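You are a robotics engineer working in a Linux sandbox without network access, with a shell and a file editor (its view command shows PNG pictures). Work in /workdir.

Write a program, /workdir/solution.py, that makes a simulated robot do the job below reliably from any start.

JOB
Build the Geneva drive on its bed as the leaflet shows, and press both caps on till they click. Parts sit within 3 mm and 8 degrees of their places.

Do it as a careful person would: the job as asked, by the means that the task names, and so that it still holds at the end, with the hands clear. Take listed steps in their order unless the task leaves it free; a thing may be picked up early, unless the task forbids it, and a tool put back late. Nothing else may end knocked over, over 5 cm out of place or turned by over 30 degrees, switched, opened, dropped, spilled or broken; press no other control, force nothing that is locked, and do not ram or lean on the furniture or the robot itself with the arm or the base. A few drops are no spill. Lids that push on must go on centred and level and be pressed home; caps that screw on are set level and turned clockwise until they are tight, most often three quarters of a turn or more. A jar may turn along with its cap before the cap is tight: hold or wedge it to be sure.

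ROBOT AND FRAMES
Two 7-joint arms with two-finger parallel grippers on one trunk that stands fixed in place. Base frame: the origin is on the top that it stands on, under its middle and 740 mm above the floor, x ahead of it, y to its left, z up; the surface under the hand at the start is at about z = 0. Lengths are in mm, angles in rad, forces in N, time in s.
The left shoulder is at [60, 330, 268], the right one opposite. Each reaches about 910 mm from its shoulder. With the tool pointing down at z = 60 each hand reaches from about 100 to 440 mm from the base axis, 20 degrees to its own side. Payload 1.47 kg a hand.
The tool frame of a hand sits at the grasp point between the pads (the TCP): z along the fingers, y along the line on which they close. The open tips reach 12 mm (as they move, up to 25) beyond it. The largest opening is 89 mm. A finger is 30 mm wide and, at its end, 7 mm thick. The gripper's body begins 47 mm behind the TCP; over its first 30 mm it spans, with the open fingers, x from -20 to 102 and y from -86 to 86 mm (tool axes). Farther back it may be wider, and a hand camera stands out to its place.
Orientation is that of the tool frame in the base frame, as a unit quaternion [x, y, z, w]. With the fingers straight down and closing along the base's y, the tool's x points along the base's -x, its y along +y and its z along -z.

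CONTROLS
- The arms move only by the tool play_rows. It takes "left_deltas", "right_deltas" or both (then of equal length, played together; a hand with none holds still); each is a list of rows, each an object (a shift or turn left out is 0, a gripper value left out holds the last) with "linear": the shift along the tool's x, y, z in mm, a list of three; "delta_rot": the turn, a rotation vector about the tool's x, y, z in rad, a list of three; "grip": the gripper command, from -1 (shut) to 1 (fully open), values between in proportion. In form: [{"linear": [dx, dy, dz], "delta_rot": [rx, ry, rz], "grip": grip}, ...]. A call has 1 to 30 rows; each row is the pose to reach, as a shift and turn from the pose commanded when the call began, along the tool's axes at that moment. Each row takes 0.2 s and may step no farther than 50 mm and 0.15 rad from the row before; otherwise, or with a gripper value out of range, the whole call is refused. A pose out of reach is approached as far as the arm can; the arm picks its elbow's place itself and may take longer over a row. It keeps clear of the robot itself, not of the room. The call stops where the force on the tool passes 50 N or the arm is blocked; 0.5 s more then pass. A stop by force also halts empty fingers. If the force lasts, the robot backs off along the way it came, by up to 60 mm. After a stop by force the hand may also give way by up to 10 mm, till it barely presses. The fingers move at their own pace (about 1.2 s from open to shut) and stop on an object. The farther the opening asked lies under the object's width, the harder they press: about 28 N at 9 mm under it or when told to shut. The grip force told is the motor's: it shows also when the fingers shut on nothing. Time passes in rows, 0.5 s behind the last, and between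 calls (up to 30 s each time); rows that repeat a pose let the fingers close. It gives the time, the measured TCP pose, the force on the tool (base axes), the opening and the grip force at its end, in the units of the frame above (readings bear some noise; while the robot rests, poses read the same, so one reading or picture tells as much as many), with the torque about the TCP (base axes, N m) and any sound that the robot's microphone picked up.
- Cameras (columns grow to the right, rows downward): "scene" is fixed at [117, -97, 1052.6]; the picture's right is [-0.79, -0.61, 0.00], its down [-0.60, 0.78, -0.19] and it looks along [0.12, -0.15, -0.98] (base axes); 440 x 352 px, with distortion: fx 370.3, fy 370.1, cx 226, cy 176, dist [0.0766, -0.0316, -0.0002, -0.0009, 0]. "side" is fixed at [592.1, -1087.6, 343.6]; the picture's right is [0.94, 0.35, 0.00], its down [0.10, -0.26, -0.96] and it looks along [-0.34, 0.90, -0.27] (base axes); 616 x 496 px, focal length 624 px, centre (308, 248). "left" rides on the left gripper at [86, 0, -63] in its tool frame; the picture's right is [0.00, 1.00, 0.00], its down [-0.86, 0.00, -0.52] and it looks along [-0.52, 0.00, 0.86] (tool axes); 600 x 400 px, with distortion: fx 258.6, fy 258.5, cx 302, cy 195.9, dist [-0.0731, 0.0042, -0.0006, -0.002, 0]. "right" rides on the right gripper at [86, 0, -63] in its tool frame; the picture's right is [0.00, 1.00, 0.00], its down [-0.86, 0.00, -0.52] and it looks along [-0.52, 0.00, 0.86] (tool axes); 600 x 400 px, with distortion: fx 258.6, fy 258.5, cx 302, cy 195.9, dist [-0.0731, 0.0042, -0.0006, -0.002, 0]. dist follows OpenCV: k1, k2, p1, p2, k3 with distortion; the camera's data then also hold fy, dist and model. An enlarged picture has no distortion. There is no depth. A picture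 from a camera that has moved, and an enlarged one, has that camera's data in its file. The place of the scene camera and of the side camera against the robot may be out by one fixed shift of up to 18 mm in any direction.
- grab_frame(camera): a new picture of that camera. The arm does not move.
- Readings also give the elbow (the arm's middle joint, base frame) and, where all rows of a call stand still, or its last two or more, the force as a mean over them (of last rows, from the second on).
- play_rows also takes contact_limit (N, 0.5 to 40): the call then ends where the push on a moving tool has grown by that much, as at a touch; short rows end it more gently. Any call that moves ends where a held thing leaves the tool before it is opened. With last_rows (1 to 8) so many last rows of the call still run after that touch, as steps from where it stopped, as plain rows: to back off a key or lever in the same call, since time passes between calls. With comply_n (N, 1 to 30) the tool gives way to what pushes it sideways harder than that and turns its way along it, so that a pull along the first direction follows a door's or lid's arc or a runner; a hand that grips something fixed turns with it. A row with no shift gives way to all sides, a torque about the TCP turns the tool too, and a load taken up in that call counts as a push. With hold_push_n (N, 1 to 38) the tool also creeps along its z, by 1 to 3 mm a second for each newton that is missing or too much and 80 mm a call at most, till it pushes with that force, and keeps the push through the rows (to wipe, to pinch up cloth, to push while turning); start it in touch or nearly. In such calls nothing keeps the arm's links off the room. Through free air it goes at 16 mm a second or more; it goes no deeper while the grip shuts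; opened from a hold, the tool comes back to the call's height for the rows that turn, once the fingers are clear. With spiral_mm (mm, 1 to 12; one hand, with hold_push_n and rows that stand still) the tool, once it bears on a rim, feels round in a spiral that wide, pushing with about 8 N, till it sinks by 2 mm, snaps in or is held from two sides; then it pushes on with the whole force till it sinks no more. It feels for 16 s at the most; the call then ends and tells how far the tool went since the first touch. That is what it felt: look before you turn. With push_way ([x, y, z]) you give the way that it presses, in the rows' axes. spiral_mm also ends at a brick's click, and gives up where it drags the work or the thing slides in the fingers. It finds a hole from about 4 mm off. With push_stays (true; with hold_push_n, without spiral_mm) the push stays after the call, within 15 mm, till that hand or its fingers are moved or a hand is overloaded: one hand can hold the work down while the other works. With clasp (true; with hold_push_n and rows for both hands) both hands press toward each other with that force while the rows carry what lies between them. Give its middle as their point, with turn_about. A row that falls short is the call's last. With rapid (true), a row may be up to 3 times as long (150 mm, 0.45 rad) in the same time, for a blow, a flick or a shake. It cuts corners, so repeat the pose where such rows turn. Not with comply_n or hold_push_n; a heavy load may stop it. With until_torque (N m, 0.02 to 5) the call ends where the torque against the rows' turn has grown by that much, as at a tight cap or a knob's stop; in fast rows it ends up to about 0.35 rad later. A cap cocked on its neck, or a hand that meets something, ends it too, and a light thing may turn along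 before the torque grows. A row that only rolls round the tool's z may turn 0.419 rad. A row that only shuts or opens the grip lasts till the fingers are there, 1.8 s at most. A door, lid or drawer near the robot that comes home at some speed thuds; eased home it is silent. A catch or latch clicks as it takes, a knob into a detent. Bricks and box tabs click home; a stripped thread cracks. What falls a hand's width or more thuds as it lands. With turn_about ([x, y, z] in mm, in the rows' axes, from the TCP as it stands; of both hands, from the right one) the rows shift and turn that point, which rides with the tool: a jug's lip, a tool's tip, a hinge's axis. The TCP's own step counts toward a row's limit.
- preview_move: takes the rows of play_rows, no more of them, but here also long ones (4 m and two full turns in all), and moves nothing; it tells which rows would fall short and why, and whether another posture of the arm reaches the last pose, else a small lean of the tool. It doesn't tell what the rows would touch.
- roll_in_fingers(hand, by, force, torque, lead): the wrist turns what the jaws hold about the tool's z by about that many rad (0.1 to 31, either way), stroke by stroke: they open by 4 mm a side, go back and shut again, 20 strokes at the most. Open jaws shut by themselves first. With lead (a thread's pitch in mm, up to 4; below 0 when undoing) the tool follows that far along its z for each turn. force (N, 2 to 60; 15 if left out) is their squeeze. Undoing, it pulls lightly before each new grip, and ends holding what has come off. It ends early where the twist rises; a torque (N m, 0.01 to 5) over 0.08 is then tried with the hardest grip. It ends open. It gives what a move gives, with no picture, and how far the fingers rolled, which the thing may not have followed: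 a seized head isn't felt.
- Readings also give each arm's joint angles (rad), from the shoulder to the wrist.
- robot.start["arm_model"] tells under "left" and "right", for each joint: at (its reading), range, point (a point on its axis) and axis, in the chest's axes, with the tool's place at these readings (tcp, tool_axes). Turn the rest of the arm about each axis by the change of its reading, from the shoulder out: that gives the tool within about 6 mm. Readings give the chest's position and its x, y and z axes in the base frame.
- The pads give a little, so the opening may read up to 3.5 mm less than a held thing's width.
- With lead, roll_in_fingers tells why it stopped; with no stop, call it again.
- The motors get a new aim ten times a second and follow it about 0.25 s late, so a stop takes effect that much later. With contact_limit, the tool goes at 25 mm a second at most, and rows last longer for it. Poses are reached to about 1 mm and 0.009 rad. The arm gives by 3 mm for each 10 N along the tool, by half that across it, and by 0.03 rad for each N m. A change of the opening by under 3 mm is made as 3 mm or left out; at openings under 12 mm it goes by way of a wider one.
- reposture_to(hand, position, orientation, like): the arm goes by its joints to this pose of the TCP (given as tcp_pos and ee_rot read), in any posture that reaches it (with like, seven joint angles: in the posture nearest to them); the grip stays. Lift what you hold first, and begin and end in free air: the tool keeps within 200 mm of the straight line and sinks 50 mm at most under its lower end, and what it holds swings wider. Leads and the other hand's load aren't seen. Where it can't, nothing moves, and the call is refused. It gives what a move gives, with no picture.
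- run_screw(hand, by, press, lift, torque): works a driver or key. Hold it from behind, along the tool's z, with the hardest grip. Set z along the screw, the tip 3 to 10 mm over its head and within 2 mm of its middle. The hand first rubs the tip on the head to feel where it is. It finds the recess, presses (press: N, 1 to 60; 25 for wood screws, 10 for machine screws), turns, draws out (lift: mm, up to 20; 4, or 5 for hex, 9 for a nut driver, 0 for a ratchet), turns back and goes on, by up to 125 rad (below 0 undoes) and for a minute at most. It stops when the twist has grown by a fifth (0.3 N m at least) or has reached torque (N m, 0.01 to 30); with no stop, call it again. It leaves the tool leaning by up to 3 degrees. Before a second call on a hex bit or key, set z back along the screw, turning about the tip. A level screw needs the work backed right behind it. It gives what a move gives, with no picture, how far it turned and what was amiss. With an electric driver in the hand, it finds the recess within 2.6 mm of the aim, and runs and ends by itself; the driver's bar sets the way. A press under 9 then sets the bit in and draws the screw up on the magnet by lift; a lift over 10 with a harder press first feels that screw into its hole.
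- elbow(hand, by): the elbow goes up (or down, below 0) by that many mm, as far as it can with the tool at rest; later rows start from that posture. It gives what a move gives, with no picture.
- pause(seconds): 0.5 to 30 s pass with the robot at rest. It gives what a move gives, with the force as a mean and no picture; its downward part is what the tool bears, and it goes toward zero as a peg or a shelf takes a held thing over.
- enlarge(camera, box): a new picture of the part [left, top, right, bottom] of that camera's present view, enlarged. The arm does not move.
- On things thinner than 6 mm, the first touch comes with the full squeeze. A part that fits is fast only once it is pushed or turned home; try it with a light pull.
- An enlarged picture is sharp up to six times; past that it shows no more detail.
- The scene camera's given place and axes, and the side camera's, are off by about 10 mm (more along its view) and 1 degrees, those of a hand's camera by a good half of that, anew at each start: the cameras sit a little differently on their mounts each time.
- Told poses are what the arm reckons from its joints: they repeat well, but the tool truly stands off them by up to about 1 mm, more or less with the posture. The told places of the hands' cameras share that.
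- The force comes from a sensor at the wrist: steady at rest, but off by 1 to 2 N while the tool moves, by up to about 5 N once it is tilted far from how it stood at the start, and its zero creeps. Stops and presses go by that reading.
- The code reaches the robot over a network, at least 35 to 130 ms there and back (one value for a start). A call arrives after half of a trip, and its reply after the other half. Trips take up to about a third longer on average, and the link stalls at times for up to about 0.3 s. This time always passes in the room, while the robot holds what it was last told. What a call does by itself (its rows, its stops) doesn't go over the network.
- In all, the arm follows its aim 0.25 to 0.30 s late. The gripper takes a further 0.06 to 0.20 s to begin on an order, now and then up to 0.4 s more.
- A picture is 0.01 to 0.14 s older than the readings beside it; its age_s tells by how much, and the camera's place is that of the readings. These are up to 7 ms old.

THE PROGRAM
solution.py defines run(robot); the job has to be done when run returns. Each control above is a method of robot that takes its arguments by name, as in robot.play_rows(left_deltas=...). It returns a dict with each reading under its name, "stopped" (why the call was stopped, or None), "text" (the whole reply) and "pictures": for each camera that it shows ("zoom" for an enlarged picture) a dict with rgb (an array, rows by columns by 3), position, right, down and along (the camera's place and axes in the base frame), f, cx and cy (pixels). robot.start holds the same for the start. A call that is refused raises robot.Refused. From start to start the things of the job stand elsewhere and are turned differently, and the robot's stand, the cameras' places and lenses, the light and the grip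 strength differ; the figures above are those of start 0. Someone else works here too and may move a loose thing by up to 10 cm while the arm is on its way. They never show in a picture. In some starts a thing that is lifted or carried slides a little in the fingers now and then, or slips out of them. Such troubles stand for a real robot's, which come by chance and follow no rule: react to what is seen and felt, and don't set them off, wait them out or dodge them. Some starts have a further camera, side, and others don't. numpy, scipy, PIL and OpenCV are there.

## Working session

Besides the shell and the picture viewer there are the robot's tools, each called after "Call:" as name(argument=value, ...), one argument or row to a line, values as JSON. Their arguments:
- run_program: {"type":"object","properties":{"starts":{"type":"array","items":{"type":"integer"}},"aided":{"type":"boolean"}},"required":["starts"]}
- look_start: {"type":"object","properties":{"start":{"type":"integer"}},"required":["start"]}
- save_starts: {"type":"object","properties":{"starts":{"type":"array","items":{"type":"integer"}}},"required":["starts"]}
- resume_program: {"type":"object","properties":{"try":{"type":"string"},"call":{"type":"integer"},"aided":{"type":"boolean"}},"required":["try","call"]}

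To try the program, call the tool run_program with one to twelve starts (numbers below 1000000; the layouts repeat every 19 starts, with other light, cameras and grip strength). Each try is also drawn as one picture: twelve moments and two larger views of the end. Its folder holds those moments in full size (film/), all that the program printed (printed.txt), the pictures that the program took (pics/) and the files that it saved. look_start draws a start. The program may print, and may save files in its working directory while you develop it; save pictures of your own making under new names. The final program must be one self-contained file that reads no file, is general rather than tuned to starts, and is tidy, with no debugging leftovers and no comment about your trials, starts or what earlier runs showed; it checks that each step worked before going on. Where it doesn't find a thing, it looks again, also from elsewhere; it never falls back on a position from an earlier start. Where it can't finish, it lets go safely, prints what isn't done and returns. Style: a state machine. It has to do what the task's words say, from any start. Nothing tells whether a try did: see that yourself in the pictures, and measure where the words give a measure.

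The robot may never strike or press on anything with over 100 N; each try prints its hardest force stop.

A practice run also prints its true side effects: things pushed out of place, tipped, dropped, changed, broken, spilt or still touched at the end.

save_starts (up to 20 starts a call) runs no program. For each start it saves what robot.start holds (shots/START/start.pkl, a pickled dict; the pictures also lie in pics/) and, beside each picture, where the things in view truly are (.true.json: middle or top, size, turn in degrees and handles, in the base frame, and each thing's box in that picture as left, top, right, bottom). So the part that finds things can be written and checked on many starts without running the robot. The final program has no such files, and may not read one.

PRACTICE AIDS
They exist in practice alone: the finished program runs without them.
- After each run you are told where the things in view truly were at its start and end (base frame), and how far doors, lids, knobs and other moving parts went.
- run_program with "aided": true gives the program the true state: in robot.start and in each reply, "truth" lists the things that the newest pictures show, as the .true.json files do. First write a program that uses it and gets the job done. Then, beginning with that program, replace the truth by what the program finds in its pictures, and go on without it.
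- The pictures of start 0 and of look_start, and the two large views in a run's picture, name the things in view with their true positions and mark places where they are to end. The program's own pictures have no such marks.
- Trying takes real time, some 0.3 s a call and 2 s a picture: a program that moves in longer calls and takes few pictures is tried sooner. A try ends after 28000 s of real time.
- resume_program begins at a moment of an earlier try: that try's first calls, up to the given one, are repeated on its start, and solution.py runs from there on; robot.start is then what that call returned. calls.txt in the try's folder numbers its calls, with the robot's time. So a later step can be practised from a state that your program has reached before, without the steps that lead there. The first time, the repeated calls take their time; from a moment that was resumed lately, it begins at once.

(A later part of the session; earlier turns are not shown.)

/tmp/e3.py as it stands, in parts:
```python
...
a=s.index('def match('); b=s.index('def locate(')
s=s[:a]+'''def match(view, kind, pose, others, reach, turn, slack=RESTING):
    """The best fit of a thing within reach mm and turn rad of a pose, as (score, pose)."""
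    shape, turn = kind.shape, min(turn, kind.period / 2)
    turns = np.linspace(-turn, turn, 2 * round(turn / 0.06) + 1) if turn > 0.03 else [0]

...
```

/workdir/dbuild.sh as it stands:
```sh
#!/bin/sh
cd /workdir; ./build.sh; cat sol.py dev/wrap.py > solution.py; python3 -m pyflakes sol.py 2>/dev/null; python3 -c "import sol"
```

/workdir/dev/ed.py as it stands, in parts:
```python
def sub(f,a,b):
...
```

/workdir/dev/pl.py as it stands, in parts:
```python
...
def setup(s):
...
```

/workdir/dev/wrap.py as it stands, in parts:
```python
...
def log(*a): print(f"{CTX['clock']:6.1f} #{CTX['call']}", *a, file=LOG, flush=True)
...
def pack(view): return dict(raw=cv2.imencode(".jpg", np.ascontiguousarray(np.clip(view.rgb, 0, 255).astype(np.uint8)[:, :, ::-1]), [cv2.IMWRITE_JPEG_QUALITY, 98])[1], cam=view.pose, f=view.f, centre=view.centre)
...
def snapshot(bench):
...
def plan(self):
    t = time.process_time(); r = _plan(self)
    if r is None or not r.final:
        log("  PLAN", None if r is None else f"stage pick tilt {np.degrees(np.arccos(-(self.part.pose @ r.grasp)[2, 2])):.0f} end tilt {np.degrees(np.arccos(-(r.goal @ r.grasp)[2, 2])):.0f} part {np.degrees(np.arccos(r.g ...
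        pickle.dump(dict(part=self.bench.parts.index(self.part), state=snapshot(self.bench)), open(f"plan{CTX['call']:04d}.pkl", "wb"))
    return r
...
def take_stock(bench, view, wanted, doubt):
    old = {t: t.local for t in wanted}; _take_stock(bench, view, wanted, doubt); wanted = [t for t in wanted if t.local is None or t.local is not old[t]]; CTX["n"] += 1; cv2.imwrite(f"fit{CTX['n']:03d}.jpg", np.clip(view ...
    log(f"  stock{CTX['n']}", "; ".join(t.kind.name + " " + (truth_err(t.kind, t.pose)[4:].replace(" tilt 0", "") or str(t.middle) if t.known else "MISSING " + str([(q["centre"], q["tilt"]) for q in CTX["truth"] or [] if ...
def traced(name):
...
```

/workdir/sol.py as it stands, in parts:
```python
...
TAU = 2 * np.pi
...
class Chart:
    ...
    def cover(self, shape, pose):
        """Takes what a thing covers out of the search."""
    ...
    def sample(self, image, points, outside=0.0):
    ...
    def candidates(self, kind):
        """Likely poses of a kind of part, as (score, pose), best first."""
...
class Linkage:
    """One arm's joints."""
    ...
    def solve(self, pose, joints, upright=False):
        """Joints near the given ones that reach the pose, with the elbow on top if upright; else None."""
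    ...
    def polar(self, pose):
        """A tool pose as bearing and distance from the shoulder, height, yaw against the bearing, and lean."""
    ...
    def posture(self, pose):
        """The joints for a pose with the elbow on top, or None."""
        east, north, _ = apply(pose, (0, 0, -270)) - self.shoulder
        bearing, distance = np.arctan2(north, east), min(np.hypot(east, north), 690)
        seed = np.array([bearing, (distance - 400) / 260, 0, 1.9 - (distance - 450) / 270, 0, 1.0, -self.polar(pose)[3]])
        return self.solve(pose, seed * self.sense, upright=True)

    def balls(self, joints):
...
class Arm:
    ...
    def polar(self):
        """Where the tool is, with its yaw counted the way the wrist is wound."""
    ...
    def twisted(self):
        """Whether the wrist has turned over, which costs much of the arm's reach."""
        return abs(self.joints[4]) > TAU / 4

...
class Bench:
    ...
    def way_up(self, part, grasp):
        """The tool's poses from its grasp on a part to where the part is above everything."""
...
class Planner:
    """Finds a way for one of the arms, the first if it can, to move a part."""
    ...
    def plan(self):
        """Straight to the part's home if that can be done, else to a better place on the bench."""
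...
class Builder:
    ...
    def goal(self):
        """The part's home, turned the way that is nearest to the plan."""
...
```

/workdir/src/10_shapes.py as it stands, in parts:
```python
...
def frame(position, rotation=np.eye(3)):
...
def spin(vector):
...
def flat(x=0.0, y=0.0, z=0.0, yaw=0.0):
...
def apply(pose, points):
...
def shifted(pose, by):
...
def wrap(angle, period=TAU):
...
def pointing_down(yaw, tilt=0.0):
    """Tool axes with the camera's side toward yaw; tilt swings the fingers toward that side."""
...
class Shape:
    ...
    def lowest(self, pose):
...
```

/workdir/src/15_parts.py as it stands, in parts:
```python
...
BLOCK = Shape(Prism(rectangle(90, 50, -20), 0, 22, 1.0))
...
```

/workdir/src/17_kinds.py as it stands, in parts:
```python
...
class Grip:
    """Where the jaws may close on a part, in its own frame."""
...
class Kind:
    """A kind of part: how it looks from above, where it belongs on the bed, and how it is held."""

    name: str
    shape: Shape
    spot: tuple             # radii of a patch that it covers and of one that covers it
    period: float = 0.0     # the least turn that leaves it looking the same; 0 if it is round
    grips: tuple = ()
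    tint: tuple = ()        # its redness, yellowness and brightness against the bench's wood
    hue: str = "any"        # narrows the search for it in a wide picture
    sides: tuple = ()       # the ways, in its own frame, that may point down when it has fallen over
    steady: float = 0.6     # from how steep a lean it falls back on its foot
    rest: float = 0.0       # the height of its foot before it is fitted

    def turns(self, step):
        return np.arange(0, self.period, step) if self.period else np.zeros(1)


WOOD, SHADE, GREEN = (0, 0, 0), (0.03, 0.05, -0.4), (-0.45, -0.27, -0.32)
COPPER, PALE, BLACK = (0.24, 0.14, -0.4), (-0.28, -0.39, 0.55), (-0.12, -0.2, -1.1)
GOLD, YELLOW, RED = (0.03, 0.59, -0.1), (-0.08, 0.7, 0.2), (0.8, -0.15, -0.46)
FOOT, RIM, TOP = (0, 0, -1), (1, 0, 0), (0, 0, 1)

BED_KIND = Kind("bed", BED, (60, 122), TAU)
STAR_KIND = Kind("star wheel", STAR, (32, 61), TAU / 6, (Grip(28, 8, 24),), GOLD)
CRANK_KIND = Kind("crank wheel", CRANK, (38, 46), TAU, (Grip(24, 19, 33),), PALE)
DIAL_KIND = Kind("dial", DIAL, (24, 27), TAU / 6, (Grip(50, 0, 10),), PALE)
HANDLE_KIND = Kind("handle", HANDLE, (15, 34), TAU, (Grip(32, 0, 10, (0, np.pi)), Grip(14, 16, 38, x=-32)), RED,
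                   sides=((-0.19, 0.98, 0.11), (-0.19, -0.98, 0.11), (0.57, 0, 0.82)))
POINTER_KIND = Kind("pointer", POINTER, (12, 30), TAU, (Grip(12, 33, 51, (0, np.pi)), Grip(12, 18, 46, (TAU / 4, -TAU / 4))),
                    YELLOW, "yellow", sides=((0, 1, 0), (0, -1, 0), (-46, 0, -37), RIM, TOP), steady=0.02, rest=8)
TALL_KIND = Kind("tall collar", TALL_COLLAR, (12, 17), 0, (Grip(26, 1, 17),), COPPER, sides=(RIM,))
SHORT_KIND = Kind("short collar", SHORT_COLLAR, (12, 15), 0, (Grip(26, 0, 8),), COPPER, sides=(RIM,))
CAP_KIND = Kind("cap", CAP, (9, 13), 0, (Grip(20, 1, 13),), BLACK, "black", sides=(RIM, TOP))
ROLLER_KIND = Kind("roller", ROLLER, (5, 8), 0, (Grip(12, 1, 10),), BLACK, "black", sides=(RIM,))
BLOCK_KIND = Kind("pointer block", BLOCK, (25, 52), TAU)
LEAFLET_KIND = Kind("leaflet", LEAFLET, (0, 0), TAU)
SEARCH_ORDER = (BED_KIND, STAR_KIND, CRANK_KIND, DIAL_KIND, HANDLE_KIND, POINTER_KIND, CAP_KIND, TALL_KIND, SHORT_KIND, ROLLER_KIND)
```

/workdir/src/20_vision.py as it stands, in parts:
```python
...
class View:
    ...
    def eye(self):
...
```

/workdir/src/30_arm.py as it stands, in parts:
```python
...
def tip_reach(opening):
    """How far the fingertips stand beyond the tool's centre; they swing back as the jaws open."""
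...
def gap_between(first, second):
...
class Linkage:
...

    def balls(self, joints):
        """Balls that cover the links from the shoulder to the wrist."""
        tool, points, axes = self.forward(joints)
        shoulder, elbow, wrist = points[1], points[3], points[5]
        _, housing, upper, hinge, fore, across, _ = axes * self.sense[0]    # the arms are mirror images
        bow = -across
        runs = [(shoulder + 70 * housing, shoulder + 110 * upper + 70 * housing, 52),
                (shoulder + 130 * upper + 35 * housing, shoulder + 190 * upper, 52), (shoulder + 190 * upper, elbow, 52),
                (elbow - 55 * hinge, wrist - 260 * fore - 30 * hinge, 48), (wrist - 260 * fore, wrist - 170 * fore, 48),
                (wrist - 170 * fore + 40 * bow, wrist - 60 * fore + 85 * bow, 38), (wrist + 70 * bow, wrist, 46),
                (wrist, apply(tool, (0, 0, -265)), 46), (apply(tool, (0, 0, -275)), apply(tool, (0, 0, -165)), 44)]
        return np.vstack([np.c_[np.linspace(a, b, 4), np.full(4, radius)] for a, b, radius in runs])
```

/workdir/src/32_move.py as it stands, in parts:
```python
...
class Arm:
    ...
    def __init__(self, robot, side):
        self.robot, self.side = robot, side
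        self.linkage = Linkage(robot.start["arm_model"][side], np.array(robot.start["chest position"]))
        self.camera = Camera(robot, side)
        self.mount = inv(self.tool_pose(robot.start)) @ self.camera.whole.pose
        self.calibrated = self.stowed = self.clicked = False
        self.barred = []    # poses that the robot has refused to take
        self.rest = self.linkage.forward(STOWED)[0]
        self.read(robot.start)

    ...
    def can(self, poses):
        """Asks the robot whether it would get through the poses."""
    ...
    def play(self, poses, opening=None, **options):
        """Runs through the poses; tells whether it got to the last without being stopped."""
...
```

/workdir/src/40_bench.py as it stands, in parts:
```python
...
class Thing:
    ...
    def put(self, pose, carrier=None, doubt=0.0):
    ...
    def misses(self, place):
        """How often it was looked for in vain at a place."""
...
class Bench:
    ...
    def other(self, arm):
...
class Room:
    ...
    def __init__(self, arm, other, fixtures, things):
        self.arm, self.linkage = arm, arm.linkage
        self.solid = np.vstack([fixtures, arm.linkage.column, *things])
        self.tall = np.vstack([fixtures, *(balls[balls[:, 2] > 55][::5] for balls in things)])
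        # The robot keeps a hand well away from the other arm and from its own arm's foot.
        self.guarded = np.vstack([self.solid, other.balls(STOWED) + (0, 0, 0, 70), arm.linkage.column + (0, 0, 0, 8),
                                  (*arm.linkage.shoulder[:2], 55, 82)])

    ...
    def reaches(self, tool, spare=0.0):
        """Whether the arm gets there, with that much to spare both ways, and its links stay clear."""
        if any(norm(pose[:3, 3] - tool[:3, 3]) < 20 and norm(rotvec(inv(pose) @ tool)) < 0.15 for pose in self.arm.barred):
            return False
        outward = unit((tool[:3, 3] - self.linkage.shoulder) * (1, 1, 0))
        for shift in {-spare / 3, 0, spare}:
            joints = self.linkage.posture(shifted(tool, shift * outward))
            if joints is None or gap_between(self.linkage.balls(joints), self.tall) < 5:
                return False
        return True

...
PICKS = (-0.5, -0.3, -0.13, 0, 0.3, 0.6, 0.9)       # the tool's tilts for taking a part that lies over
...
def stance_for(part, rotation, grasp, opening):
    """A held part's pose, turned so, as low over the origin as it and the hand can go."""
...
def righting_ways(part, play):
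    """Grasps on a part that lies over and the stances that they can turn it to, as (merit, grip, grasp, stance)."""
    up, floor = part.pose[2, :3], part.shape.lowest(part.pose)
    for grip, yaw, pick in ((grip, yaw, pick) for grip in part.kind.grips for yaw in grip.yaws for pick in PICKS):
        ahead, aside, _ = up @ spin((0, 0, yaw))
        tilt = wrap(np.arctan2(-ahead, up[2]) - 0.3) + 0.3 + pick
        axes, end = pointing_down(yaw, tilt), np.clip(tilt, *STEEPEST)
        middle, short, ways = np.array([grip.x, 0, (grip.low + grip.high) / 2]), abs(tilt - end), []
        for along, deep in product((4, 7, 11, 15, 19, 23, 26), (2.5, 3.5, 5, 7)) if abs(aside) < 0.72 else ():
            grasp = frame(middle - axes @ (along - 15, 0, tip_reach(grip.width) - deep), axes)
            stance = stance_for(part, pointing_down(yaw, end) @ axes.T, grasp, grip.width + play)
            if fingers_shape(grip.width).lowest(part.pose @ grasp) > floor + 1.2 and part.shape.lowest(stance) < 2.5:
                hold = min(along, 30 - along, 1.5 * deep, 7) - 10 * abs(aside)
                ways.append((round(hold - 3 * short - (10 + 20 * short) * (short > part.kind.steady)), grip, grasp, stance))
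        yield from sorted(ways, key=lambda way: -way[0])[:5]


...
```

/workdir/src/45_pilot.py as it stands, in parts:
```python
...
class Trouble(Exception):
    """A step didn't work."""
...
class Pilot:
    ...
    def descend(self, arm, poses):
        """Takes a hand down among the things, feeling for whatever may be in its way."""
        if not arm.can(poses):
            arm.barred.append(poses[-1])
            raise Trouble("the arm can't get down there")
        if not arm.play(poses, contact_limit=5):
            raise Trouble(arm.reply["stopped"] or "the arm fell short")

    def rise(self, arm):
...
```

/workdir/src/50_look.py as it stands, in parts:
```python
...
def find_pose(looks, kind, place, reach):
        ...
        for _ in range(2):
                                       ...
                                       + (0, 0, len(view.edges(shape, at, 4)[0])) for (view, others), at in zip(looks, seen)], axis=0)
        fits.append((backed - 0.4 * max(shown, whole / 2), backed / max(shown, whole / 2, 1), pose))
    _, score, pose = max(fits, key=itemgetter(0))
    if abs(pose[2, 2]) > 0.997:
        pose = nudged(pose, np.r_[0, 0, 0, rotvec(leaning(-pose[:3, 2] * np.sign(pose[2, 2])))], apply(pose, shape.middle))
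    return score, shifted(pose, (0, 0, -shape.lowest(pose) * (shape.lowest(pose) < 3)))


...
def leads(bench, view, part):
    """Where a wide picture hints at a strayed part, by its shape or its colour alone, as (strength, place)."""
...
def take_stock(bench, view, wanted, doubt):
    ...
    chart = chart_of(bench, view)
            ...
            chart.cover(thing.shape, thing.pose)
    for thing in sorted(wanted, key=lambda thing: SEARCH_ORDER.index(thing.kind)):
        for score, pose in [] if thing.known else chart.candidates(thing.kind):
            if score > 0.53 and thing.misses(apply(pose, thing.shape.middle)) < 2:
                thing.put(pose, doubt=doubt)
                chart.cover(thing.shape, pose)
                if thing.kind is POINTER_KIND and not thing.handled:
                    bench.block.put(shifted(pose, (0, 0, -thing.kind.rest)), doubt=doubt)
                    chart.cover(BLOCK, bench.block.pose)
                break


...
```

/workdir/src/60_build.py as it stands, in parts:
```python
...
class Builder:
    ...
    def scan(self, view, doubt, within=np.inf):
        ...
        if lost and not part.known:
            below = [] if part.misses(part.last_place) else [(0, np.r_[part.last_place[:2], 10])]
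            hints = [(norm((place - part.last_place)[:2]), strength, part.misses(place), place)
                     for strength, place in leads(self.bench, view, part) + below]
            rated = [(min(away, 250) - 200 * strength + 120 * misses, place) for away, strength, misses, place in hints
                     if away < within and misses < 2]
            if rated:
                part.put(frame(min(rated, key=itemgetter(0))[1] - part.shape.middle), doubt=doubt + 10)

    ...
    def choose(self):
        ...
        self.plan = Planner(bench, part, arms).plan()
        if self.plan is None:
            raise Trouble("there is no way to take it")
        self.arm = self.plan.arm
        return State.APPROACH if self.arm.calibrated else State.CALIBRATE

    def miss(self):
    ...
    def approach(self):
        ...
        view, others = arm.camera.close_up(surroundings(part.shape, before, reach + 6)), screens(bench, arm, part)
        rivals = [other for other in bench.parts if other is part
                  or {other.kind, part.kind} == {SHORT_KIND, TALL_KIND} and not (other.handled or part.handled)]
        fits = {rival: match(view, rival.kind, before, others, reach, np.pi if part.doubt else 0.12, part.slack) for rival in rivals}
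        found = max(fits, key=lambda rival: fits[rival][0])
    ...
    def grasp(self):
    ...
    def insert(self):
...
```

```bash
cd /workdir; cat dev/ed.py; cp -r src src_023; cat > /tmp/e1.py <<'EOF'
import sys; sys.path.insert(0,'dev')
from ed import sub
# 1 reversible
sub('src/17_kinds.py','''    steady: float = 0.6 ''','''    reversible: bool = False
    steady: float = 0.6 ''')
sub('src/17_kinds.py','''        return np.arange(0, self.period, step) if self.period else np.zeros(1)
''','''        return np.arange(0, self.period, step) if self.period else np.zeros(1)

    @property
    def flips(self):
        """Its frame as it is and, if either end may be up, turned over."""
        return [np.eye(4), frame(2 * self.shape.middle, spin((np.pi, 0, 0)))][:1 + self.reversible]
''')
sub('src/17_kinds.py','(Grip(26, 1, 17),), COPPER, sides=(RIM,))','(Grip(26, 1, 17),), COPPER, sides=(RIM,), reversible=True)')
sub('src/17_kinds.py','(Grip(26, 0, 8),), COPPER, sides=(RIM,))','(Grip(26, 0, 8),), COPPER, sides=(RIM,), reversible=True)')
sub('src/17_kinds.py','(Grip(12, 1, 10),), BLACK, "black", sides=(RIM,))','(Grip(12, 1, 10),), BLACK, "black", sides=(RIM,), reversible=True)')
sub('src/50_look.py','''    _, score, pose = max(fits, key=itemgetter(0))
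''','''    _, score, pose = max(fits, key=itemgetter(0))
    pose = max(pose @ kind.flips, key=lambda pose: pose[2, 2])
''')
sub('src/40_bench.py','''    up, floor = part.pose[2, :3], part.shape.lowest(part.pose)
    for grip, yaw, pick in ((grip, yaw, pick) for grip in part.kind.grips for yaw in grip.yaws for pick in PICKS):
        ahead, aside, _ = up @ spin((0, 0, yaw))
        tilt = wrap(np.arctan2(-ahead, up[2]) - 0.3) + 0.3 + pick
''','''    floor, sides = part.shape.lowest(part.pose), [(grip, yaw) for grip in part.kind.grips for yaw in grip.yaws]
    for flip, (grip, yaw), pick in product(part.kind.flips, sides, PICKS):
        ahead, aside, up = (part.pose @ flip @ flat(yaw=yaw))[2, :3]
        tilt = wrap(np.arctan2(-ahead, up) - 0.3) + 0.3 + pick
''')
sub('src/40_bench.py','''            grasp = frame(middle - axes @ (along - 15, 0, tip_reach(grip.width) - deep), axes)
            stance = stance_for(part, pointing_down(yaw, end) @ axes.T, grasp, grip.width + play)
''','''            grasp = flip @ frame(middle - axes @ (along - 15, 0, tip_reach(grip.width) - deep), axes)
            stance = stance_for(part, pointing_down(yaw, end) @ grasp[:3, :3].T, grasp, grip.width + play)
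''')
# 2 wrist limits
sub('src/40_bench.py','''            if joints is None or gap_between(self.linkage.balls(joints), self.tall) < 5:
                return False
''','''            if joints is None or self.linkage.wrist_may_flip(joints):
                return False
            links = self.linkage.balls(joints)
            if gap_between(links, self.tall) < 5 or (links[:, 2] - links[:, 3]).min() < 35:
                return False
''')
sub('src/40_bench.py','balls[balls[:, 2] > 55][::5]','balls[balls[:, 2] > 30][::7]')
sub('src/30_arm.py','''    def balls(self, joints):
        """Balls that''','''    def wrist_may_flip(self, joints):
        return abs(joints[4]) > 1.4 or joints[5] * self.sense[5] < 0.2

    def balls(self, joints):
        """Balls that''')
sub('src/45_pilot.py','''        if not arm.can(poses):
            arm.barred.append(poses[-1])
            raise Trouble("the arm can't get down there")
        if not arm.play(poses, contact_limit=5):
            raise Trouble(arm.reply["stopped"] or "the arm fell short")
''','''        if not (arm.can(poses) and arm.play(poses, contact_limit=5)):
            arm.barred.append(poses[-1])
            raise Trouble(arm.reply["stopped"] or "the arm can't get down there")
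''')
sub('src/32_move.py','# poses that the robot has refused to take','# poses that it has failed to get to')
sub('src/60_build.py','''        if self.plan is None:
            raise Trouble("there is no way to take it")
''','''        if self.plan is None:
            for arm in arms:
                arm.barred = []
            raise Trouble("there is no way to take it")
''')
sub('dev/wrap.py','np.arccos(-(self.part.pose @ r.grasp)[2, 2])','np.arccos(-(self.part.pose @ r.grasp)[2, 2].clip(-1, 1))')
sub('dev/wrap.py','np.arccos(-(r.goal @ r.grasp)[2, 2])','np.arccos(-(r.goal @ r.grasp)[2, 2].clip(-1, 1))')
EOF
python3 /tmp/e1.py; ./dbuild.sh; (python3 dev/pl.py 0 1 2 3 4 5 6 7 8 9 10 11 12 13 14 15 16 17 18 > /tmp/pl.txt 2>&1 &) ; python3 dev/upt.py 0; cat /tmp/pl.txt
```

```text
def sub(f,a,b):
    s=open('/workdir/'+f).read(); assert s.count(a)==1,(f,s.count(a),a); open('/workdir/'+f,'w').write(s.replace(a,b))
0 roller (1, 0, 0) r 0>63 p27 z1.3 1s | r 0>63 p27 z1.3 1s | r 0>63 p153 z1.3 1s | r 0>63 p153 z1.3 1s
0 cap (1, 0, 0) r 0>63 p27 z0.0 1s | r 0>63 p27 z0.0 1s | l 34>32 p24 z2.3 2s | r 0>63 p27 z0.0 1s
0 cap (0, 0, 1) r 7>63 p110 z0.0 1s | r 7>63 p110 z0.0 1s | r 7>63 p110 z0.0 1s | r 7>63 p110 z0.2 1s
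0 short collar (1, 0, 0) r 0>63 p27 z0.0 1s | l 7>63 p160 z1.1 0s | r 0>63 p153 z0.0 0s | r 0>63 p153 z0.0 0s
0 tall collar (1, 0, 0) r 0>63 p27 z0.0 1s | r 0>63 p27 z0.0 1s | r 0>63 p153 z0.0 1s | r 0>63 p153 z2.5 1s
0 pointer (0, 1, 0) r 29>61 p0 z0.0 0s | r 0>32 p58 z0.0 1s | r 29>61 p0 z0.0 0s | r 29>61 p0 z0.0 0s
0 pointer (0, -1, 0) r 29>61 p0 z0.0 0s | r 29>61 p0 z0.0 0s | r 29>61 p0 z0.0 0s | r 0>32 p58 z0.0 1s
0 pointer (-46, 0, -37) r 17>32 p2 z0.0 1s | rF 51>0 p0 z15.0 0s | rF 20>32 p0 z15.0 0s | rF 51>0 p0 z15.0 0s
0 pointer (1, 0, 0) r 17>63 p10 z0.0 0s | r 29>61 p0 z0.0 0s | r 0>32 p58 z-0.0 1s | r 29>61 p0 z0.0 0s
0 pointer (0, 0, 1) r 29>63 p88 z2.0 0s | r 29>63 p88 z0.0 0s | r 29>63 p88 z2.0 0s | r 29>63 p88 z0.0 0s
0 pointer (0, 0, -1) rF 0>0 p0 z15.0 0s | rF 0>0 p0 z15.0 0s | rF 0>0 p0 z15.0 0s | rF 0>0 p0 z15.0 0s
0 handle (-0.19, 0.98, 0.11) NONE 1s | NONE 1s | r 20>63 p51 z0.0 1s | r 11>63 p33 z0.0 0s
0 handle (-0.19, -0.98, 0.11) r 18>32 p82 z-0.0 1s | r 19>63 p34 z0.0 1s | NONE 1s | r 11>63 p33 z0.0 0s
0 handle (0.57, 0, 0.82) r 29>63 p54 z0.0 1s | r 29>63 p54 z0.3 1s | r 52>32 p62 z0.0 1s | r 17>32 p131 z1.1 2s
0 handl:r-21/11k^184 7s
1 short:r-11/11 rolle:r-21/11 6s
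2 short:r-33/11 crank:r-21/11 6s
3 tall :r-11/11 crank:r-11/11 handl:r-11/11k 6s
4 short:l11/11 tall :l11/11 crank:l-11/11 rolle:l0/11 star :l32/11 handl:l0/11 dial:l0/11 point:l0/11 cap:l11/11 cap:l0/11 7s
```

```bash
cd /workdir; cat > /tmp/e2.py <<'EOF'
import sys; sys.path.insert(0,'dev')
from ed import sub
sub('src/17_kinds.py','''SEARCH_ORDER = (BED_KIND, STAR_KIND, CRANK_KIND, DIAL_KIND, HANDLE_KIND, POINTER_KIND, CAP_KIND, TALL_KIND, SHORT_KIND, ROLLER_KIND)
''','''LOOKALIKES = {CAP_KIND, TALL_KIND, SHORT_KIND, ROLLER_KIND}
SEARCH_ORDER = ({BED_KIND}, {STAR_KIND}, {CRANK_KIND}, {DIAL_KIND}, {HANDLE_KIND}, {POINTER_KIND}, LOOKALIKES)
''')
sub('src/50_look.py','''    for thing in sorted(wanted, key=lambda thing: SEARCH_ORDER.index(thing.kind)):
        for score, pose in [] if thing.known else chart.candidates(thing.kind):
            if score > 0.53 and thing.misses(apply(pose, thing.shape.middle)) < 2:
                thing.put(pose, doubt=doubt)
                chart.cover(thing.shape, pose)
                if thing.kind is POINTER_KIND and not thing.handled:
                    bench.block.put(shifted(pose, (0, 0, -thing.kind.rest)), doubt=doubt)
                    chart.cover(BLOCK, bench.block.pose)
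                break
''','''    for kinds in SEARCH_ORDER:
        offers = [(score, thing, pose) for thing in wanted if thing.kind in kinds and not thing.known
                  for score, pose in chart.candidates(thing.kind) if score > 0.53]
        for _, thing, pose in sorted(offers, key=lambda offer: -offer[0]):
            middle = apply(pose, thing.shape.middle)
            if not thing.known and chart.sample(chart.seen, middle) and thing.misses(middle) < 2:
                thing.put(pose, doubt=doubt)
                chart.cover(thing.shape, pose)
                if thing.kind is POINTER_KIND and not thing.handled:
                    bench.block.put(shifted(pose, (0, 0, -thing.kind.rest)), doubt=doubt)
                    chart.cover(BLOCK, bench.block.pose)
''')
sub('src/60_build.py','''        rivals = [other for other in bench.parts if other is part
                  or {other.kind, part.kind} == {SHORT_KIND, TALL_KIND} and not (other.handled or part.handled)]
''','''        rivals = [part] + [other for other in bench.parts if other.kind is not part.kind and part.may_be_mistaken and other.may_be_mistaken]
''')
sub('src/40_bench.py','''    @property
    def slack(self):''','''    @property
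    def may_be_mistaken(self):
        """Whether it looks like another kind from afar, and hasn't been seen from near."""
        return self.kind in LOOKALIKES and not self.handled and (self.doubt > 0 or not self.known)

    @property
    def slack(self):''')
sub('src/50_look.py','''        fits.append((backed - 0.4 * max(shown, whole / 2), backed / max(shown, whole / 2, 1), pose))
    _, score, pose = max(fits, key=itemgetter(0))
''','''        if all(norm(apply(pose, shape.middle) - apply(at, other.middle)) > 9 for other, at in looks[0][1]):
            fits.append((backed - 0.4 * max(shown, whole / 2), backed / max(shown, whole / 2, 1), pose))
    _, score, pose = max(fits, key=itemgetter(0), default=(0, 0, frame(place)))
''')
sub('src/60_build.py','''            below = [] if part.misses(part.last_place) else [(0, np.r_[part.last_place[:2], 10])]
            hints = [(norm((place - part.last_place)[:2]), strength, part.misses(place), place)
                     for strength, place in leads(self.bench, view, part) + below]
            rated = [(min(away, 250) - 200 * strength + 120 * misses, place) for away, strength, misses, place in hints
                     if away < within and misses < 2]
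''','''            hints = [(norm((place - part.last_place)[:2]), strength, part.misses(place), place)
                     for strength, place in leads(self.bench, view, part) + [(0.3, np.r_[part.last_place[:2], 10])]]
            rated = [(min(away, 250) - 500 * strength + 150 * misses, place) for away, strength, misses, place in hints
                     if away < within and misses < 2 and strength > 0.48 - 0.04 * self.troubles[part]]
''')
sub('dev/wrap.py','''    log(f"  stock{CTX['n']}",''','''    pickle.dump(dict(**pack(view), truth=CTX["truth"], doubt=doubt, wanted=len(old), state=before), open(f"stock{CTX['n']:03d}.pkl", "wb"))
    log(f"  stock{CTX['n']}",''')
sub('dev/wrap.py','''    old = {t: t.local for t in wanted}; _take''','''    before = snapshot(bench); old = {t: t.local for t in wanted}; _take''')
EOF
python3 /tmp/e2.py; sleep 60; cat /tmp/pl.txt; ./dbuild.sh; cat dev/det4.py; cat dev/util.py; ls runs | tr '\n' ' ' | cut -c1-1500
```

```text
0 handl:r-21/11k^184 7s
1 short:r-11/11 rolle:r-21/11 6s
2 short:r-33/11 crank:r-21/11 6s
3 tall :r-11/11 crank:r-11/11 handl:r-11/11k 6s
4 short:l11/11 tall :l11/11 crank:l-11/11 rolle:l0/11 star :l32/11 handl:l0/11 dial:l0/11 point:l0/11 cap:l11/11 cap:l0/11 7s
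5 short:r-29/11 cap:r-11/11 5s
6 tall :r-11/11 star :r-11/11 dial:r-11/11 point:r-21/11 cap:r-11/11 10s
7 tall :r11/11 star :NONE cap:r21/11 15s
8 short:l0/11 tall :l11/11 crank:l0/11 rolle:l0/11 star :r21/11 handl:l0/11 dial:l0/11 point:l0/11 cap:l0/11 cap:l0/11 7s
9 rolle:r-11/11 6s
10 short:l0/11 tall :l0/11 crank:l0/11 rolle:l11/11 star :l0/11 handl:l0/11 dial:l0/11 point:l0/11 cap:l0/11 cap:l0/11 6s
11 short:l0/11 tall :l11/11 crank:l0/11 rolle:l0/11 star :r41/11 handl:l0/11 dial:l0/11 point:l0/11 cap:l0/11 8s
12 rolle:r-29/11 cap:r-11/11 cap:r-11/11 5s
13 crank:r-21/11 5s
14 crank:r-21/11^250 handl:r-21/11 5s
from det import *
ims=[]
for s,cam,n in((16,'scene','post cap'),(11,'scene','dial pointer'),(10,'right','dial pointer'),(5,'scene','post cap'),(2,'right','drive bed')):
    v=load(s,cam); T=truth(s); c=Chart(v,blockers(s,v))
    for t in T:
        if t['name']==n:
            u=v.project(np.array(t['centre'])); w=70 if n!='drive bed' else 200
            im=draw(v,[(SH[n],truepose(t))]) if n=='drive bed' else v.rgb[:,:,::-1].copy()
            for a in (im,np.dstack([c.hues['black'],c.hues['yellow'],c.odd*c.seen]).astype(np.float32)*255):
                ims.append(cv2.getRectSubPix(a,(2*w,2*w),tuple(u)).astype(np.uint8))
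cv2.imwrite('v/z.png',mont([cv2.resize(i,(280,280)) for i in ims],6,280,280))
for s in (2,9,11,3):
    st=pickle.load(open(f'shots/{s}/start.pkl','rb'))
    for h in('left','right'):
        p=frame(st[h+'_tcp_pos'],Rotation.from_quat(st[h+'_ee_rot']).as_matrix()); m=inv(p)@told_place(st['pictures'][h]); print(s,h,m[:3,3],m[:3,2].round(3).tolist(),st[h+'_ee_rot'])
import sys; sys.path.insert(0,'/workdir')
import pickle, cv2, numpy as np, time
from sol import *
from mont import mont
np.set_printoptions(precision=2, suppress=True, linewidth=200)
def mkview(z):
    U,_,Vt=np.linalg.svd(np.array([z['right'],z['down'],z['along']]).T)
    return View(z['rgb'],frame(z['position'],U@Vt),z['f'],(z['cx'],z['cy']))
def draw(v,items,k=1,others=()):
    im=cv2.resize(np.ascontiguousarray(v.rgb[:,:,::-1]),None,fx=k,fy=k,interpolation=cv2.INTER_CUBIC)
    for sh,pose in items:
        _,px,_=v.edges(sh,pose,4,[o for o in list(items)+list(others) if o[1] is not pose])
        for p in px: cv2.circle(im,tuple(np.round(((p+.5)*k-.5)*16).astype(int)),12,(0,255,0) if sh is not BED else (255,0,255),-1,cv2.LINE_AA,4)
    return im
SH={'drive bed':BED,'short collar':SHORT_COLLAR,'tall collar':TALL_COLLAR,'crank wheel':CRANK,'pin roller':ROLLER,'star wheel':STAR,'crank handle':HANDLE,'index dial':DIAL,'dial pointer':POINTER,'post cap':CAP,'pointer block':BLOCK}
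def truepose(t,sh=None):
    sh=sh or SH[t['name']]; p=flat(0,0,0,np.radians(t['yaw']))
    p[:3,3]=np.array(t['centre'])-p[:3,:3]@sh.middle; p[2,3]=t['foot_top_z'][0]; return p
002_start0 003_start5 004_start0 005_start18 006_start3 007_start3 008_start14 008_start4 009_start0 009_start1 009_start2 009_start3 009_start4 009_start5 009_start6 009_start7 009_start8 009_start9 010_start10 010_start11 010_start12 010_start13 010_start14 010_start15 010_start16 010_start17 010_start18 011_start18 012_start0 012_start10 012_start18 012_start9 013_start18 014_start18 015_start0 015_start10 015_start18 015_start9 016_start0 016_start1 016_start2 016_start3 016_start4 016_start5 016_start6 016_start7 017_start16 017_start18 018_start0 018_start1 018_start2 018_start3 018_start4 018_start5 018_start6 018_start7 019_start2 020_start2 021_start10 021_start11 021_start12 021_start13 021_start14 021_start15 021_start2 021_start3 021_start5 021_start6 021_start8 021_start9 022_start0 022_start1 022_start14 022_start16 022_start17 022_start18 022_start5 022_start7 023_start19 023_start21 023_start23 023_start25 023_start29 023_start33 023_start35 023_start37 
```

```bash
cd /workdir; tail -4 /tmp/pl.txt; cat > dev/q.py <<'EOF'
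from pl import *
Linkage.wrist_may_flip=lambda s,j:False
for s in map(int,sys.argv[1:]):
    B,arms=setup(s)
    for p in B.parts[:4]: p.put(p.home,p.base); p.fitted=True
    p=B.parts[4]; pl=Planner(B,p,[B.main_arm,B.other(B.main_arm)]).plan(); a=pl.arm; L=a.linkage
    print(s,a.side,pl.final,p.middle)
    for nm,t in (('pick',p.pose@pl.grasp),('up',B.way_up(p,pl.grasp)[-1]),('goal',pl.goal@pl.grasp),('above',shifted(pl.goal@pl.grasp,(0,0,60)))):
        j=L.posture(t); b=L.balls(j); print(nm,L.polar(t),j*L.sense,(b[:,2]-b[:,3]).min())
EOF
python3 dev/q.py 7 11 16 17; grep -h "APPROACH star" runs/02*_start{7,11,16,17,35}/log.txt
```

```text
12 rolle:r-29/11 cap:r-11/11 cap:r-11/11 5s
13 crank:r-21/11 5s
14 crank:r-21/11^250 handl:r-21/11 5s
15 tall :r11/11 crank:r-11/11 handl:r21/11k cap:l11/11 cap:r11/11 6s
7 right True [858.  10.  17.]
pick [  0.4  854.03  36.77   0.28  -0.     0.9    0.  ] [ 0.41  1.36  0.    0.76  0.99  0.25 -1.15] 69.79777126718139
up [  0.36 751.74 124.77   0.32  -0.     0.9    0.  ] [ 0.38  0.75  0.    1.51  1.55  0.23 -1.74] 183.34487252162018
goal [  0.56 503.95  68.77   1.03  -0.     0.9    0.  ] [ 0.28  0.37  0.    2.23  1.38  0.88 -2.44] 127.33257940540688
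above [  0.56 503.95 128.77   1.03  -0.     0.9    0.  ] [ 0.27  0.22  0.    2.26  1.28  0.92 -2.29] 187.33894078160722
11 left True [848. -32.  17.]
pick [ -0.43 853.72  36.77  -0.22  -0.     0.9    0.  ] [-0.45  1.35  0.    0.79 -0.94  0.18  1.05] 66.91875393475632
up [ -0.4  749.51 124.77  -0.25  -0.     0.9    0.  ] [-0.44  0.75  0.    1.51 -1.62  0.16  1.74] 183.33138269243722
goal [ -0.5  581.21  68.77   0.76  -0.     0.9   -0.  ] [-0.67  0.47  0.    2.08  1.64  0.68 -2.35] 127.34240947289325
above [ -0.5  581.21 128.77   0.76  -0.     0.9   -0.  ] [-0.67  0.33 -0.    2.11  1.51  0.68 -2.18] 187.33732408880235
16 right True [742. -30.  17.]
pick [  0.41 743.02  36.95  -0.05   0.     0.2   -0.  ] [ 0.42  1.07 -0.    1.01 -0.01  0.86  0.06] 154.64703773560265
up [  0.42 725.81 124.95  -0.05   0.     0.2   -0.  ] [ 0.42  0.87  0.    1.11 -0.01  0.96  0.06] 216.0
goal [  0.58 543.14  68.95   0.62   0.     0.2   -0.  ] [ 0.55  0.38 -0.    2.09  0.24  0.52 -0.85] 186.66773845238802
above [  0.58 543.14 128.95   0.62   0.     0.2   -0.  ] [ 0.55  0.26  0.    2.06  0.2   0.67 -0.8 ] 216.0
17 right True [810.  41.  17.]
pick [  0.46 828.74  38.17  -0.43  -0.     0.72   0.  ] [ 0.5   1.25  0.    0.87 -0.72  0.46  1.03] 118.2092888917172
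up [  0.5  761.58 126.17  -0.47  -0.     0.72   0.  ] [ 0.54  0.79  0.    1.41 -0.88  0.42  1.23] 206.20815177588528
goal [  0.28 460.68  70.17   0.05   0.     0.72  -0.  ] [ 0.23  0.26 -0.    2.77 -0.12 -0.61  0.02] 150.22809771211186
above [  0.28 460.68 130.17   0.05   0.     0.72  -0.  ] [ 0.2  -0.    0.    2.79 -0.24 -0.37  0.13] 210.18459774602303
 214.5 #160 APPROACH star wheel right pick [857.2  17.4  51.6] place [503.6  59.5]
 215.6 #160 APPROACH star wheel left pick [858.  -10.6  51.6] place [582.2  44.1]
 240.2 #177 APPROACH star wheel right pick [828.5 -24.4  41.3] place [461.2   3.2]
 269.7 #199 APPROACH star wheel right pick [805.6 -25.4  31.5] place [467.6 -57.3]
```

```bash
cd /workdir; cat > /tmp/e3.py <<'EOF'
import sys; sys.path.insert(0,'dev')
from ed import sub
sub('src/30_arm.py','''    def wrist_may_flip(self, joints):
        return abs(joints[4]) > 1.4 or joints[5] * self.sense[5] < 0.2

''','')
sub('src/30_arm.py','''        """The joints for a pose with the elbow on top, or None."""''','''        """The joints for a pose with the elbow on top and the wrist not turned over, or None."""''')
sub('src/30_arm.py','''        return self.solve(pose, seed * self.sense, upright=True)
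''','''        joints = self.solve(pose, seed * self.sense, upright=True)
        return joints if joints is not None and abs(joints[4]) < 1.9 and joints[5] * self.sense[5] > 0.1 else None
''')
sub('src/32_move.py','abs(self.joints[4]) > TAU / 4','abs(self.joints[4]) > 2')
EOF
python3 /tmp/e3.py; ./dbuild.sh; grep -n "solve(" sol.py; (python3 dev/pl.py 4 7 8 11 16 17 18 > /tmp/pl.txt 2>&1 &) ; sed -i '/wrist_may_flip/d' dev/q.py; python3 dev/q.py 7 11 17 4; python3 dev/upt.py 3; cat /tmp/pl.txt
```

```text
415:        step = np.linalg.solve(jacobian.T * weight @ jacobian + stiffness,
694:    def solve(self, pose, joints, upright=False):
705:            step = jacobian.T @ np.linalg.solve(jacobian @ jacobian.T + 1e-4 * np.eye(len(error)), error)
726:        joints = self.solve(pose, seed * self.sense, upright=True)
1363:    middle = np.linalg.solve(across.sum(0), np.einsum("kij,kj", across, middles))
Traceback (most recent call last):
  File "/workdir/dev/pl.py", line 21, in <module>
    pl=Planner(B,p,order).plan()
  File "/workdir/sol.py", line 1187, in plan
    for plan in filter(None, self.to(twins(part.kind, part.nominal if part.threaded else part.home), play)):
                ~~~~~~^^^^^^^^^^^^^^^^^^^^^^^^^^^^^^^^^^^^^^^^^^^^^^^^^^^^^^^^^^^^^^^^^^^^^^^^^^^^^^^^^^^^^
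  File "/workdir/sol.py", line 1173, in to
    yield self.best(choice, [(grip, grasp_pose(grip, yaw, tilt), goals) for tilt in TILTS[level] for yaw in grip.yaws], play)
          ~~~~~~~~~^^^^^^^^^^^^^^^^^^^^^^^^^^^^^^^^^^^^^^^^^^^^^^^^^^^^^^^^^^^^^^^^^^^^^^^^^^^^^^^^^^^^^^^^^^^^^^^^^^^^^^^^^^
  File "/workdir/sol.py", line 1158, in best
    picks = [(here.rate(part.pose @ grasp, grip.width + play, self.bench.way_up(part, grasp)[-1]), grip, grasp, goals)
              ~~~~~~~~~^^^^^^^^^^^^^^^^^^^^^^^^^^^^^^^^^^^^^^^^^^^^^^^^^^^^^^^^^^^^^^^^^^^^^^^^^^
  File "/workdir/sol.py", line 1036, in rate
    if wrist > 2.7 or self.gap(tool, opening) < 0.5 or not (self.reaches(tool, 12) and self.reaches(above, 12)):
                                                            ~~~~~~~~~~~~^^^^^^^^^^
  File "/workdir/sol.py", line 1026, in reaches
    if joints is None or self.linkage.wrist_may_flip(joints):
                         ^^^^^^^^^^^^^^^^^^^^^^^^^^^
AttributeError: 'Linkage' object has no attribute 'wrist_may_flip'Traceback (most recent call last):
  File "/workdir/dev/q.py", line 5, in <module>
    p=B.parts[4]; pl=Planner(B,p,[B.main_arm,B.other(B.main_arm)]).plan(); a=pl.arm; L=a.linkage
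                     ~~~~~~~~~~~~~~~~~~~~~~~~~~~~~~~~~~~~~~~~~~~~~~~~~~^^
  File "/workdir/sol.py", line 1187, in plan
    for plan in filter(None, self.to(twins(part.kind, part.nominal if part.threaded else part.home), play)):
                ~~~~~~^^^^^^^^^^^^^^^^^^^^^^^^^^^^^^^^^^^^^^^^^^^^^^^^^^^^^^^^^^^^^^^^^^^^^^^^^^^^^^^^^^^^^
  File "/workdir/sol.py", line 1173, in to
    yield self.best(choice, [(grip, grasp_pose(grip, yaw, tilt), goals) for tilt in TILTS[level] for yaw in grip.yaws], play)
          ~~~~~~~~~^^^^^^^^^^^^^^^^^^^^^^^^^^^^^^^^^^^^^^^^^^^^^^^^^^^^^^^^^^^^^^^^^^^^^^^^^^^^^^^^^^^^^^^^^^^^^^^^^^^^^^^^^^
  File "/workdir/sol.py", line 1158, in best
    picks = [(here.rate(part.pose @ grasp, grip.width + play, self.bench.way_up(part, grasp)[-1]), grip, grasp, goals)
              ~~~~~~~~~^^^^^^^^^^^^^^^^^^^^^^^^^^^^^^^^^^^^^^^^^^^^^^^^^^^^^^^^^^^^^^^^^^^^^^^^^^
  File "/workdir/sol.py", line 1036, in rate
    if wrist > 2.7 or self.gap(tool, opening) < 0.5 or not (self.reaches(tool, 12) and self.reaches(above, 12)):
                                                            ~~~~~~~~~~~~^^^^^^^^^^
  File "/workdir/sol.py", line 1026, in reaches
    if joints is None or self.linkage.wrist_may_flip(joints):
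                         ^^^^^^^^^^^^^^^^^^^^^^^^^^^
AttributeError: 'Linkage' object has no attribute 'wrist_may_flip'
Traceback (most recent call last):
  File "/workdir/dev/upt.py", line 10, in <module>
    pl=Planner(B,p,[B.main_arm,B.other(B.main_arm)]).plan()
  File "/workdir/sol.py", line 1189, in plan
    for plan in filter(None, self.to(places, play) if part.pose[2, 2] > 0.75 else self.upright(places, play)):
                ~~~~~~^^^^^^^^^^^^^^^^^^^^^^^^^^^^^^^^^^^^^^^^^^^^^^^^^^^^^^^^^^^^^^^^^^^^^^^^^^^^^^^^^^^^^^^
  File "/workdir/sol.py", line 1181, in upright
    yield self.best(choice, group, play)
          ~~~~~~~~~^^^^^^^^^^^^^^^^^^^^^
  File "/workdir/sol.py", line 1158, in best
    picks = [(here.rate(part.pose @ grasp, grip.width + play, self.bench.way_up(part, grasp)[-1]), grip, grasp, goals)
              ~~~~~~~~~^^^^^^^^^^^^^^^^^^^^^^^^^^^^^^^^^^^^^^^^^^^^^^^^^^^^^^^^^^^^^^^^^^^^^^^^^^
  File "/workdir/sol.py", line 1036, in rate
    if wrist > 2.7 or self.gap(tool, opening) < 0.5 or not (self.reaches(tool, 12) and self.reaches(above, 12)):
                                                            ~~~~~~~~~~~~^^^^^^^^^^
  File "/workdir/sol.py", line 1026, in reaches
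    if joints is None or self.linkage.wrist_may_flip(joints):
                         ^^^^^^^^^^^^^^^^^^^^^^^^^^^
AttributeError: 'Linkage' object has no attribute 'wrist_may_flip'
```

```bash
cd /workdir; sed -i 's/if joints is None or self.linkage.wrist_may_flip(joints):/if joints is None:/' src/40_bench.py; ./dbuild.sh; (python3 dev/pl.py 4 7 8 11 16 17 18 > /tmp/pl.txt 2>&1 &) ; python3 dev/q.py 7 11 17 4 2>&1 | tail -20; python3 dev/upt.py 3 2>&1 | tail -14; tail /tmp/pl.txt
```

```text
7 right True [858.  10.  17.]
pick [  0.4  854.03  36.77   0.28  -0.     0.9    0.  ] [ 0.41  1.36  0.    0.76  0.99  0.25 -1.15] 69.79777126718139
up [  0.36 751.74 124.77   0.32  -0.     0.9    0.  ] [ 0.38  0.75  0.    1.51  1.55  0.23 -1.74] 183.34487252162018
goal [  0.56 503.95  68.77   1.03  -0.     0.9    0.  ] [ 0.28  0.37  0.    2.23  1.38  0.88 -2.44] 127.33257940540688
above [  0.56 503.95 128.77   1.03  -0.     0.9    0.  ] [ 0.27  0.22  0.    2.26  1.28  0.92 -2.29] 187.33894078160722
11 left True [848. -32.  17.]
pick [ -0.43 853.72  36.77  -0.22  -0.     0.9    0.  ] [-0.45  1.35  0.    0.79 -0.94  0.18  1.05] 66.91875393475632
up [ -0.4  749.51 124.77  -0.25  -0.     0.9    0.  ] [-0.44  0.75  0.    1.51 -1.62  0.16  1.74] 183.33138269243722
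goal [ -0.5  581.21  68.77   0.76  -0.     0.9   -0.  ] [-0.67  0.47  0.    2.08  1.64  0.68 -2.35] 127.34240947289325
above [ -0.5  581.21 128.77   0.76  -0.     0.9   -0.  ] [-0.67  0.33 -0.    2.11  1.51  0.68 -2.18] 187.33732408880235
17 right True [810.  41.  17.]
pick [  0.46 828.74  38.17  -0.43  -0.     0.72   0.  ] [ 0.5   1.25  0.    0.87 -0.72  0.46  1.03] 118.2092888917172
up [  0.5  761.58 126.17  -0.47  -0.     0.72   0.  ] [ 0.54  0.79  0.    1.41 -0.88  0.42  1.23] 206.20815177588528
goal [  0.3  464.7   70.17  -1.01  -0.     0.72  -0.  ] [ 0.51  0.22 -0.    2.38 -1.26  0.71  2.3 ] 150.21453172310817
above [  0.3  464.7  130.17  -1.01  -0.     0.72  -0.  ] [ 0.53  0.06  0.    2.39 -1.11  0.77  2.11] 210.22334332373134
4 left True [811.  16.  17.]
pick [ -0.4  810.04  38.63   0.36  -0.     0.55   0.  ] [-0.43  1.19 -0.    0.92  0.39  0.55 -0.68] 135.29154749303476
up [ -0.42 761.55 126.63   0.39  -0.     0.55   0.  ] [-0.45  0.82 -0.    1.33  0.44  0.52 -0.75] 216.2
goal [ -0.71 453.05  70.63   1.29  -0.     0.55   0.  ] [-0.91  0.22  0.    2.32  0.87  0.75 -2.17] 167.29704709208312
above [ -0.71 453.05 130.63   1.29  -0.     0.55   0.  ] [-0.93  0.09 -0.    2.3   0.75  0.87 -2.03] 216.2
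3 roller (1, 0, 0) r 0>63 p27 z1.3 1s | NONE 1s | r 0>63 p27 z1.3 0s | NONE 1s
3 cap (1, 0, 0) r 0>63 p27 z0.0 0s | r 0>63 p27 z0.0 0s | r 0>63 p27 z2.2 0s | r 0>63 p27 z2.2 1s
3 cap (0, 0, 1) r 7>63 p110 z0.2 1s | r 7>63 p110 z0.2 1s | r 7>63 p110 z0.0 1s | r 7>63 p110 z-0.0 1s
3 short collar (1, 0, 0) r 0>63 p27 z0.0 1s | r 0>63 p27 z0.0 0s | r 0>63 p153 z0.0 1s | r 0>63 p153 z0.0 0s
3 tall collar (1, 0, 0) r 17>63 p10 z0.0 1s | r 34>32 p24 z1.1 1s | r 17>63 p170 z0.0 1s | r 34>32 p156 z1.1 1s
3 pointer (0, 1, 0) r 29>61 p0 z0.0 0s | l 34>32 p24 z-0.0 1s | r 29>61 p0 z0.0 0s | r 29>61 p0 z0.0 0s
3 pointer (0, -1, 0) r 29>61 p0 z0.0 0s | r 29>61 p0 z0.0 0s | r 29>61 p0 z0.0 0s | l 52>32 p7 z-0.0 0s
3 pointer (-46, 0, -37) l 52>0 p0 z0.0 1s | rF 51>0 p0 z15.0 0s | rF 30>21 p0 z15.0 0s | rF 51>0 p0 z15.0 0s
3 pointer (1, 0, 0) r 29>61 p0 z0.0 0s | r 29>61 p0 z0.0 0s | l 34>32 p24 z0.0 1s | r 29>61 p0 z0.0 0s
3 pointer (0, 0, 1) r 29>63 p88 z2.0 0s | r 29>63 p88 z0.0 0s | r 29>63 p88 z0.0 0s | r 29>63 p88 z0.0 0s
3 pointer (0, 0, -1) rF 0>0 p0 z15.0 0s | rF 0>0 p0 z15.0 0s | rF 0>0 p0 z15.0 0s | rF 0>0 p0 z15.0 0s
3 handle (-0.19, 0.98, 0.11) r 19>63 p34 z0.0 1s | r 30>32 p94 z0.0 1s | r 20>63 p51 z0.0 1s | l 11>63 p33 z0.0 1s
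3 handle (-0.19, -0.98, 0.11) r 30>32 p94 z0.0 1s | r 19>63 p34 z0.0 1s | l 8>63 p26 z0.0 1s | r 20>63 p51 z0.0 1s
3 handle (0.57, 0, 0.82) r 29>63 p54 z0.3 0s | r 29>63 p54 z0.3 1s | r 17>63 p99 z0.0 1s | r 17>63 p99 z0.0 1s
4 short:l11/11 tall :l11/11 crank:l-11/11 rolle:l0/11 star :l32/11 handl:l0/11 dial:l0/11 point:l0/11 cap:l11/11 cap:l0/11 7s
7 tall :r11/11 star :r52/11 cap:r21/11 7s
8 short:l0/11 tall :l11/11 crank:l0/11 rolle:l0/11 star :r21/11 handl:l0/11 dial:l0/11 point:l0/11 cap:l0/11 cap:l0/11 7s
11 short:l0/11 tall :l11/11 crank:l0/11 rolle:l0/11 star :l52/11^340 handl:l0/11 dial:l0/11 point:l0/11 cap:l0/11 8s
16 star :r11/11 5s
```

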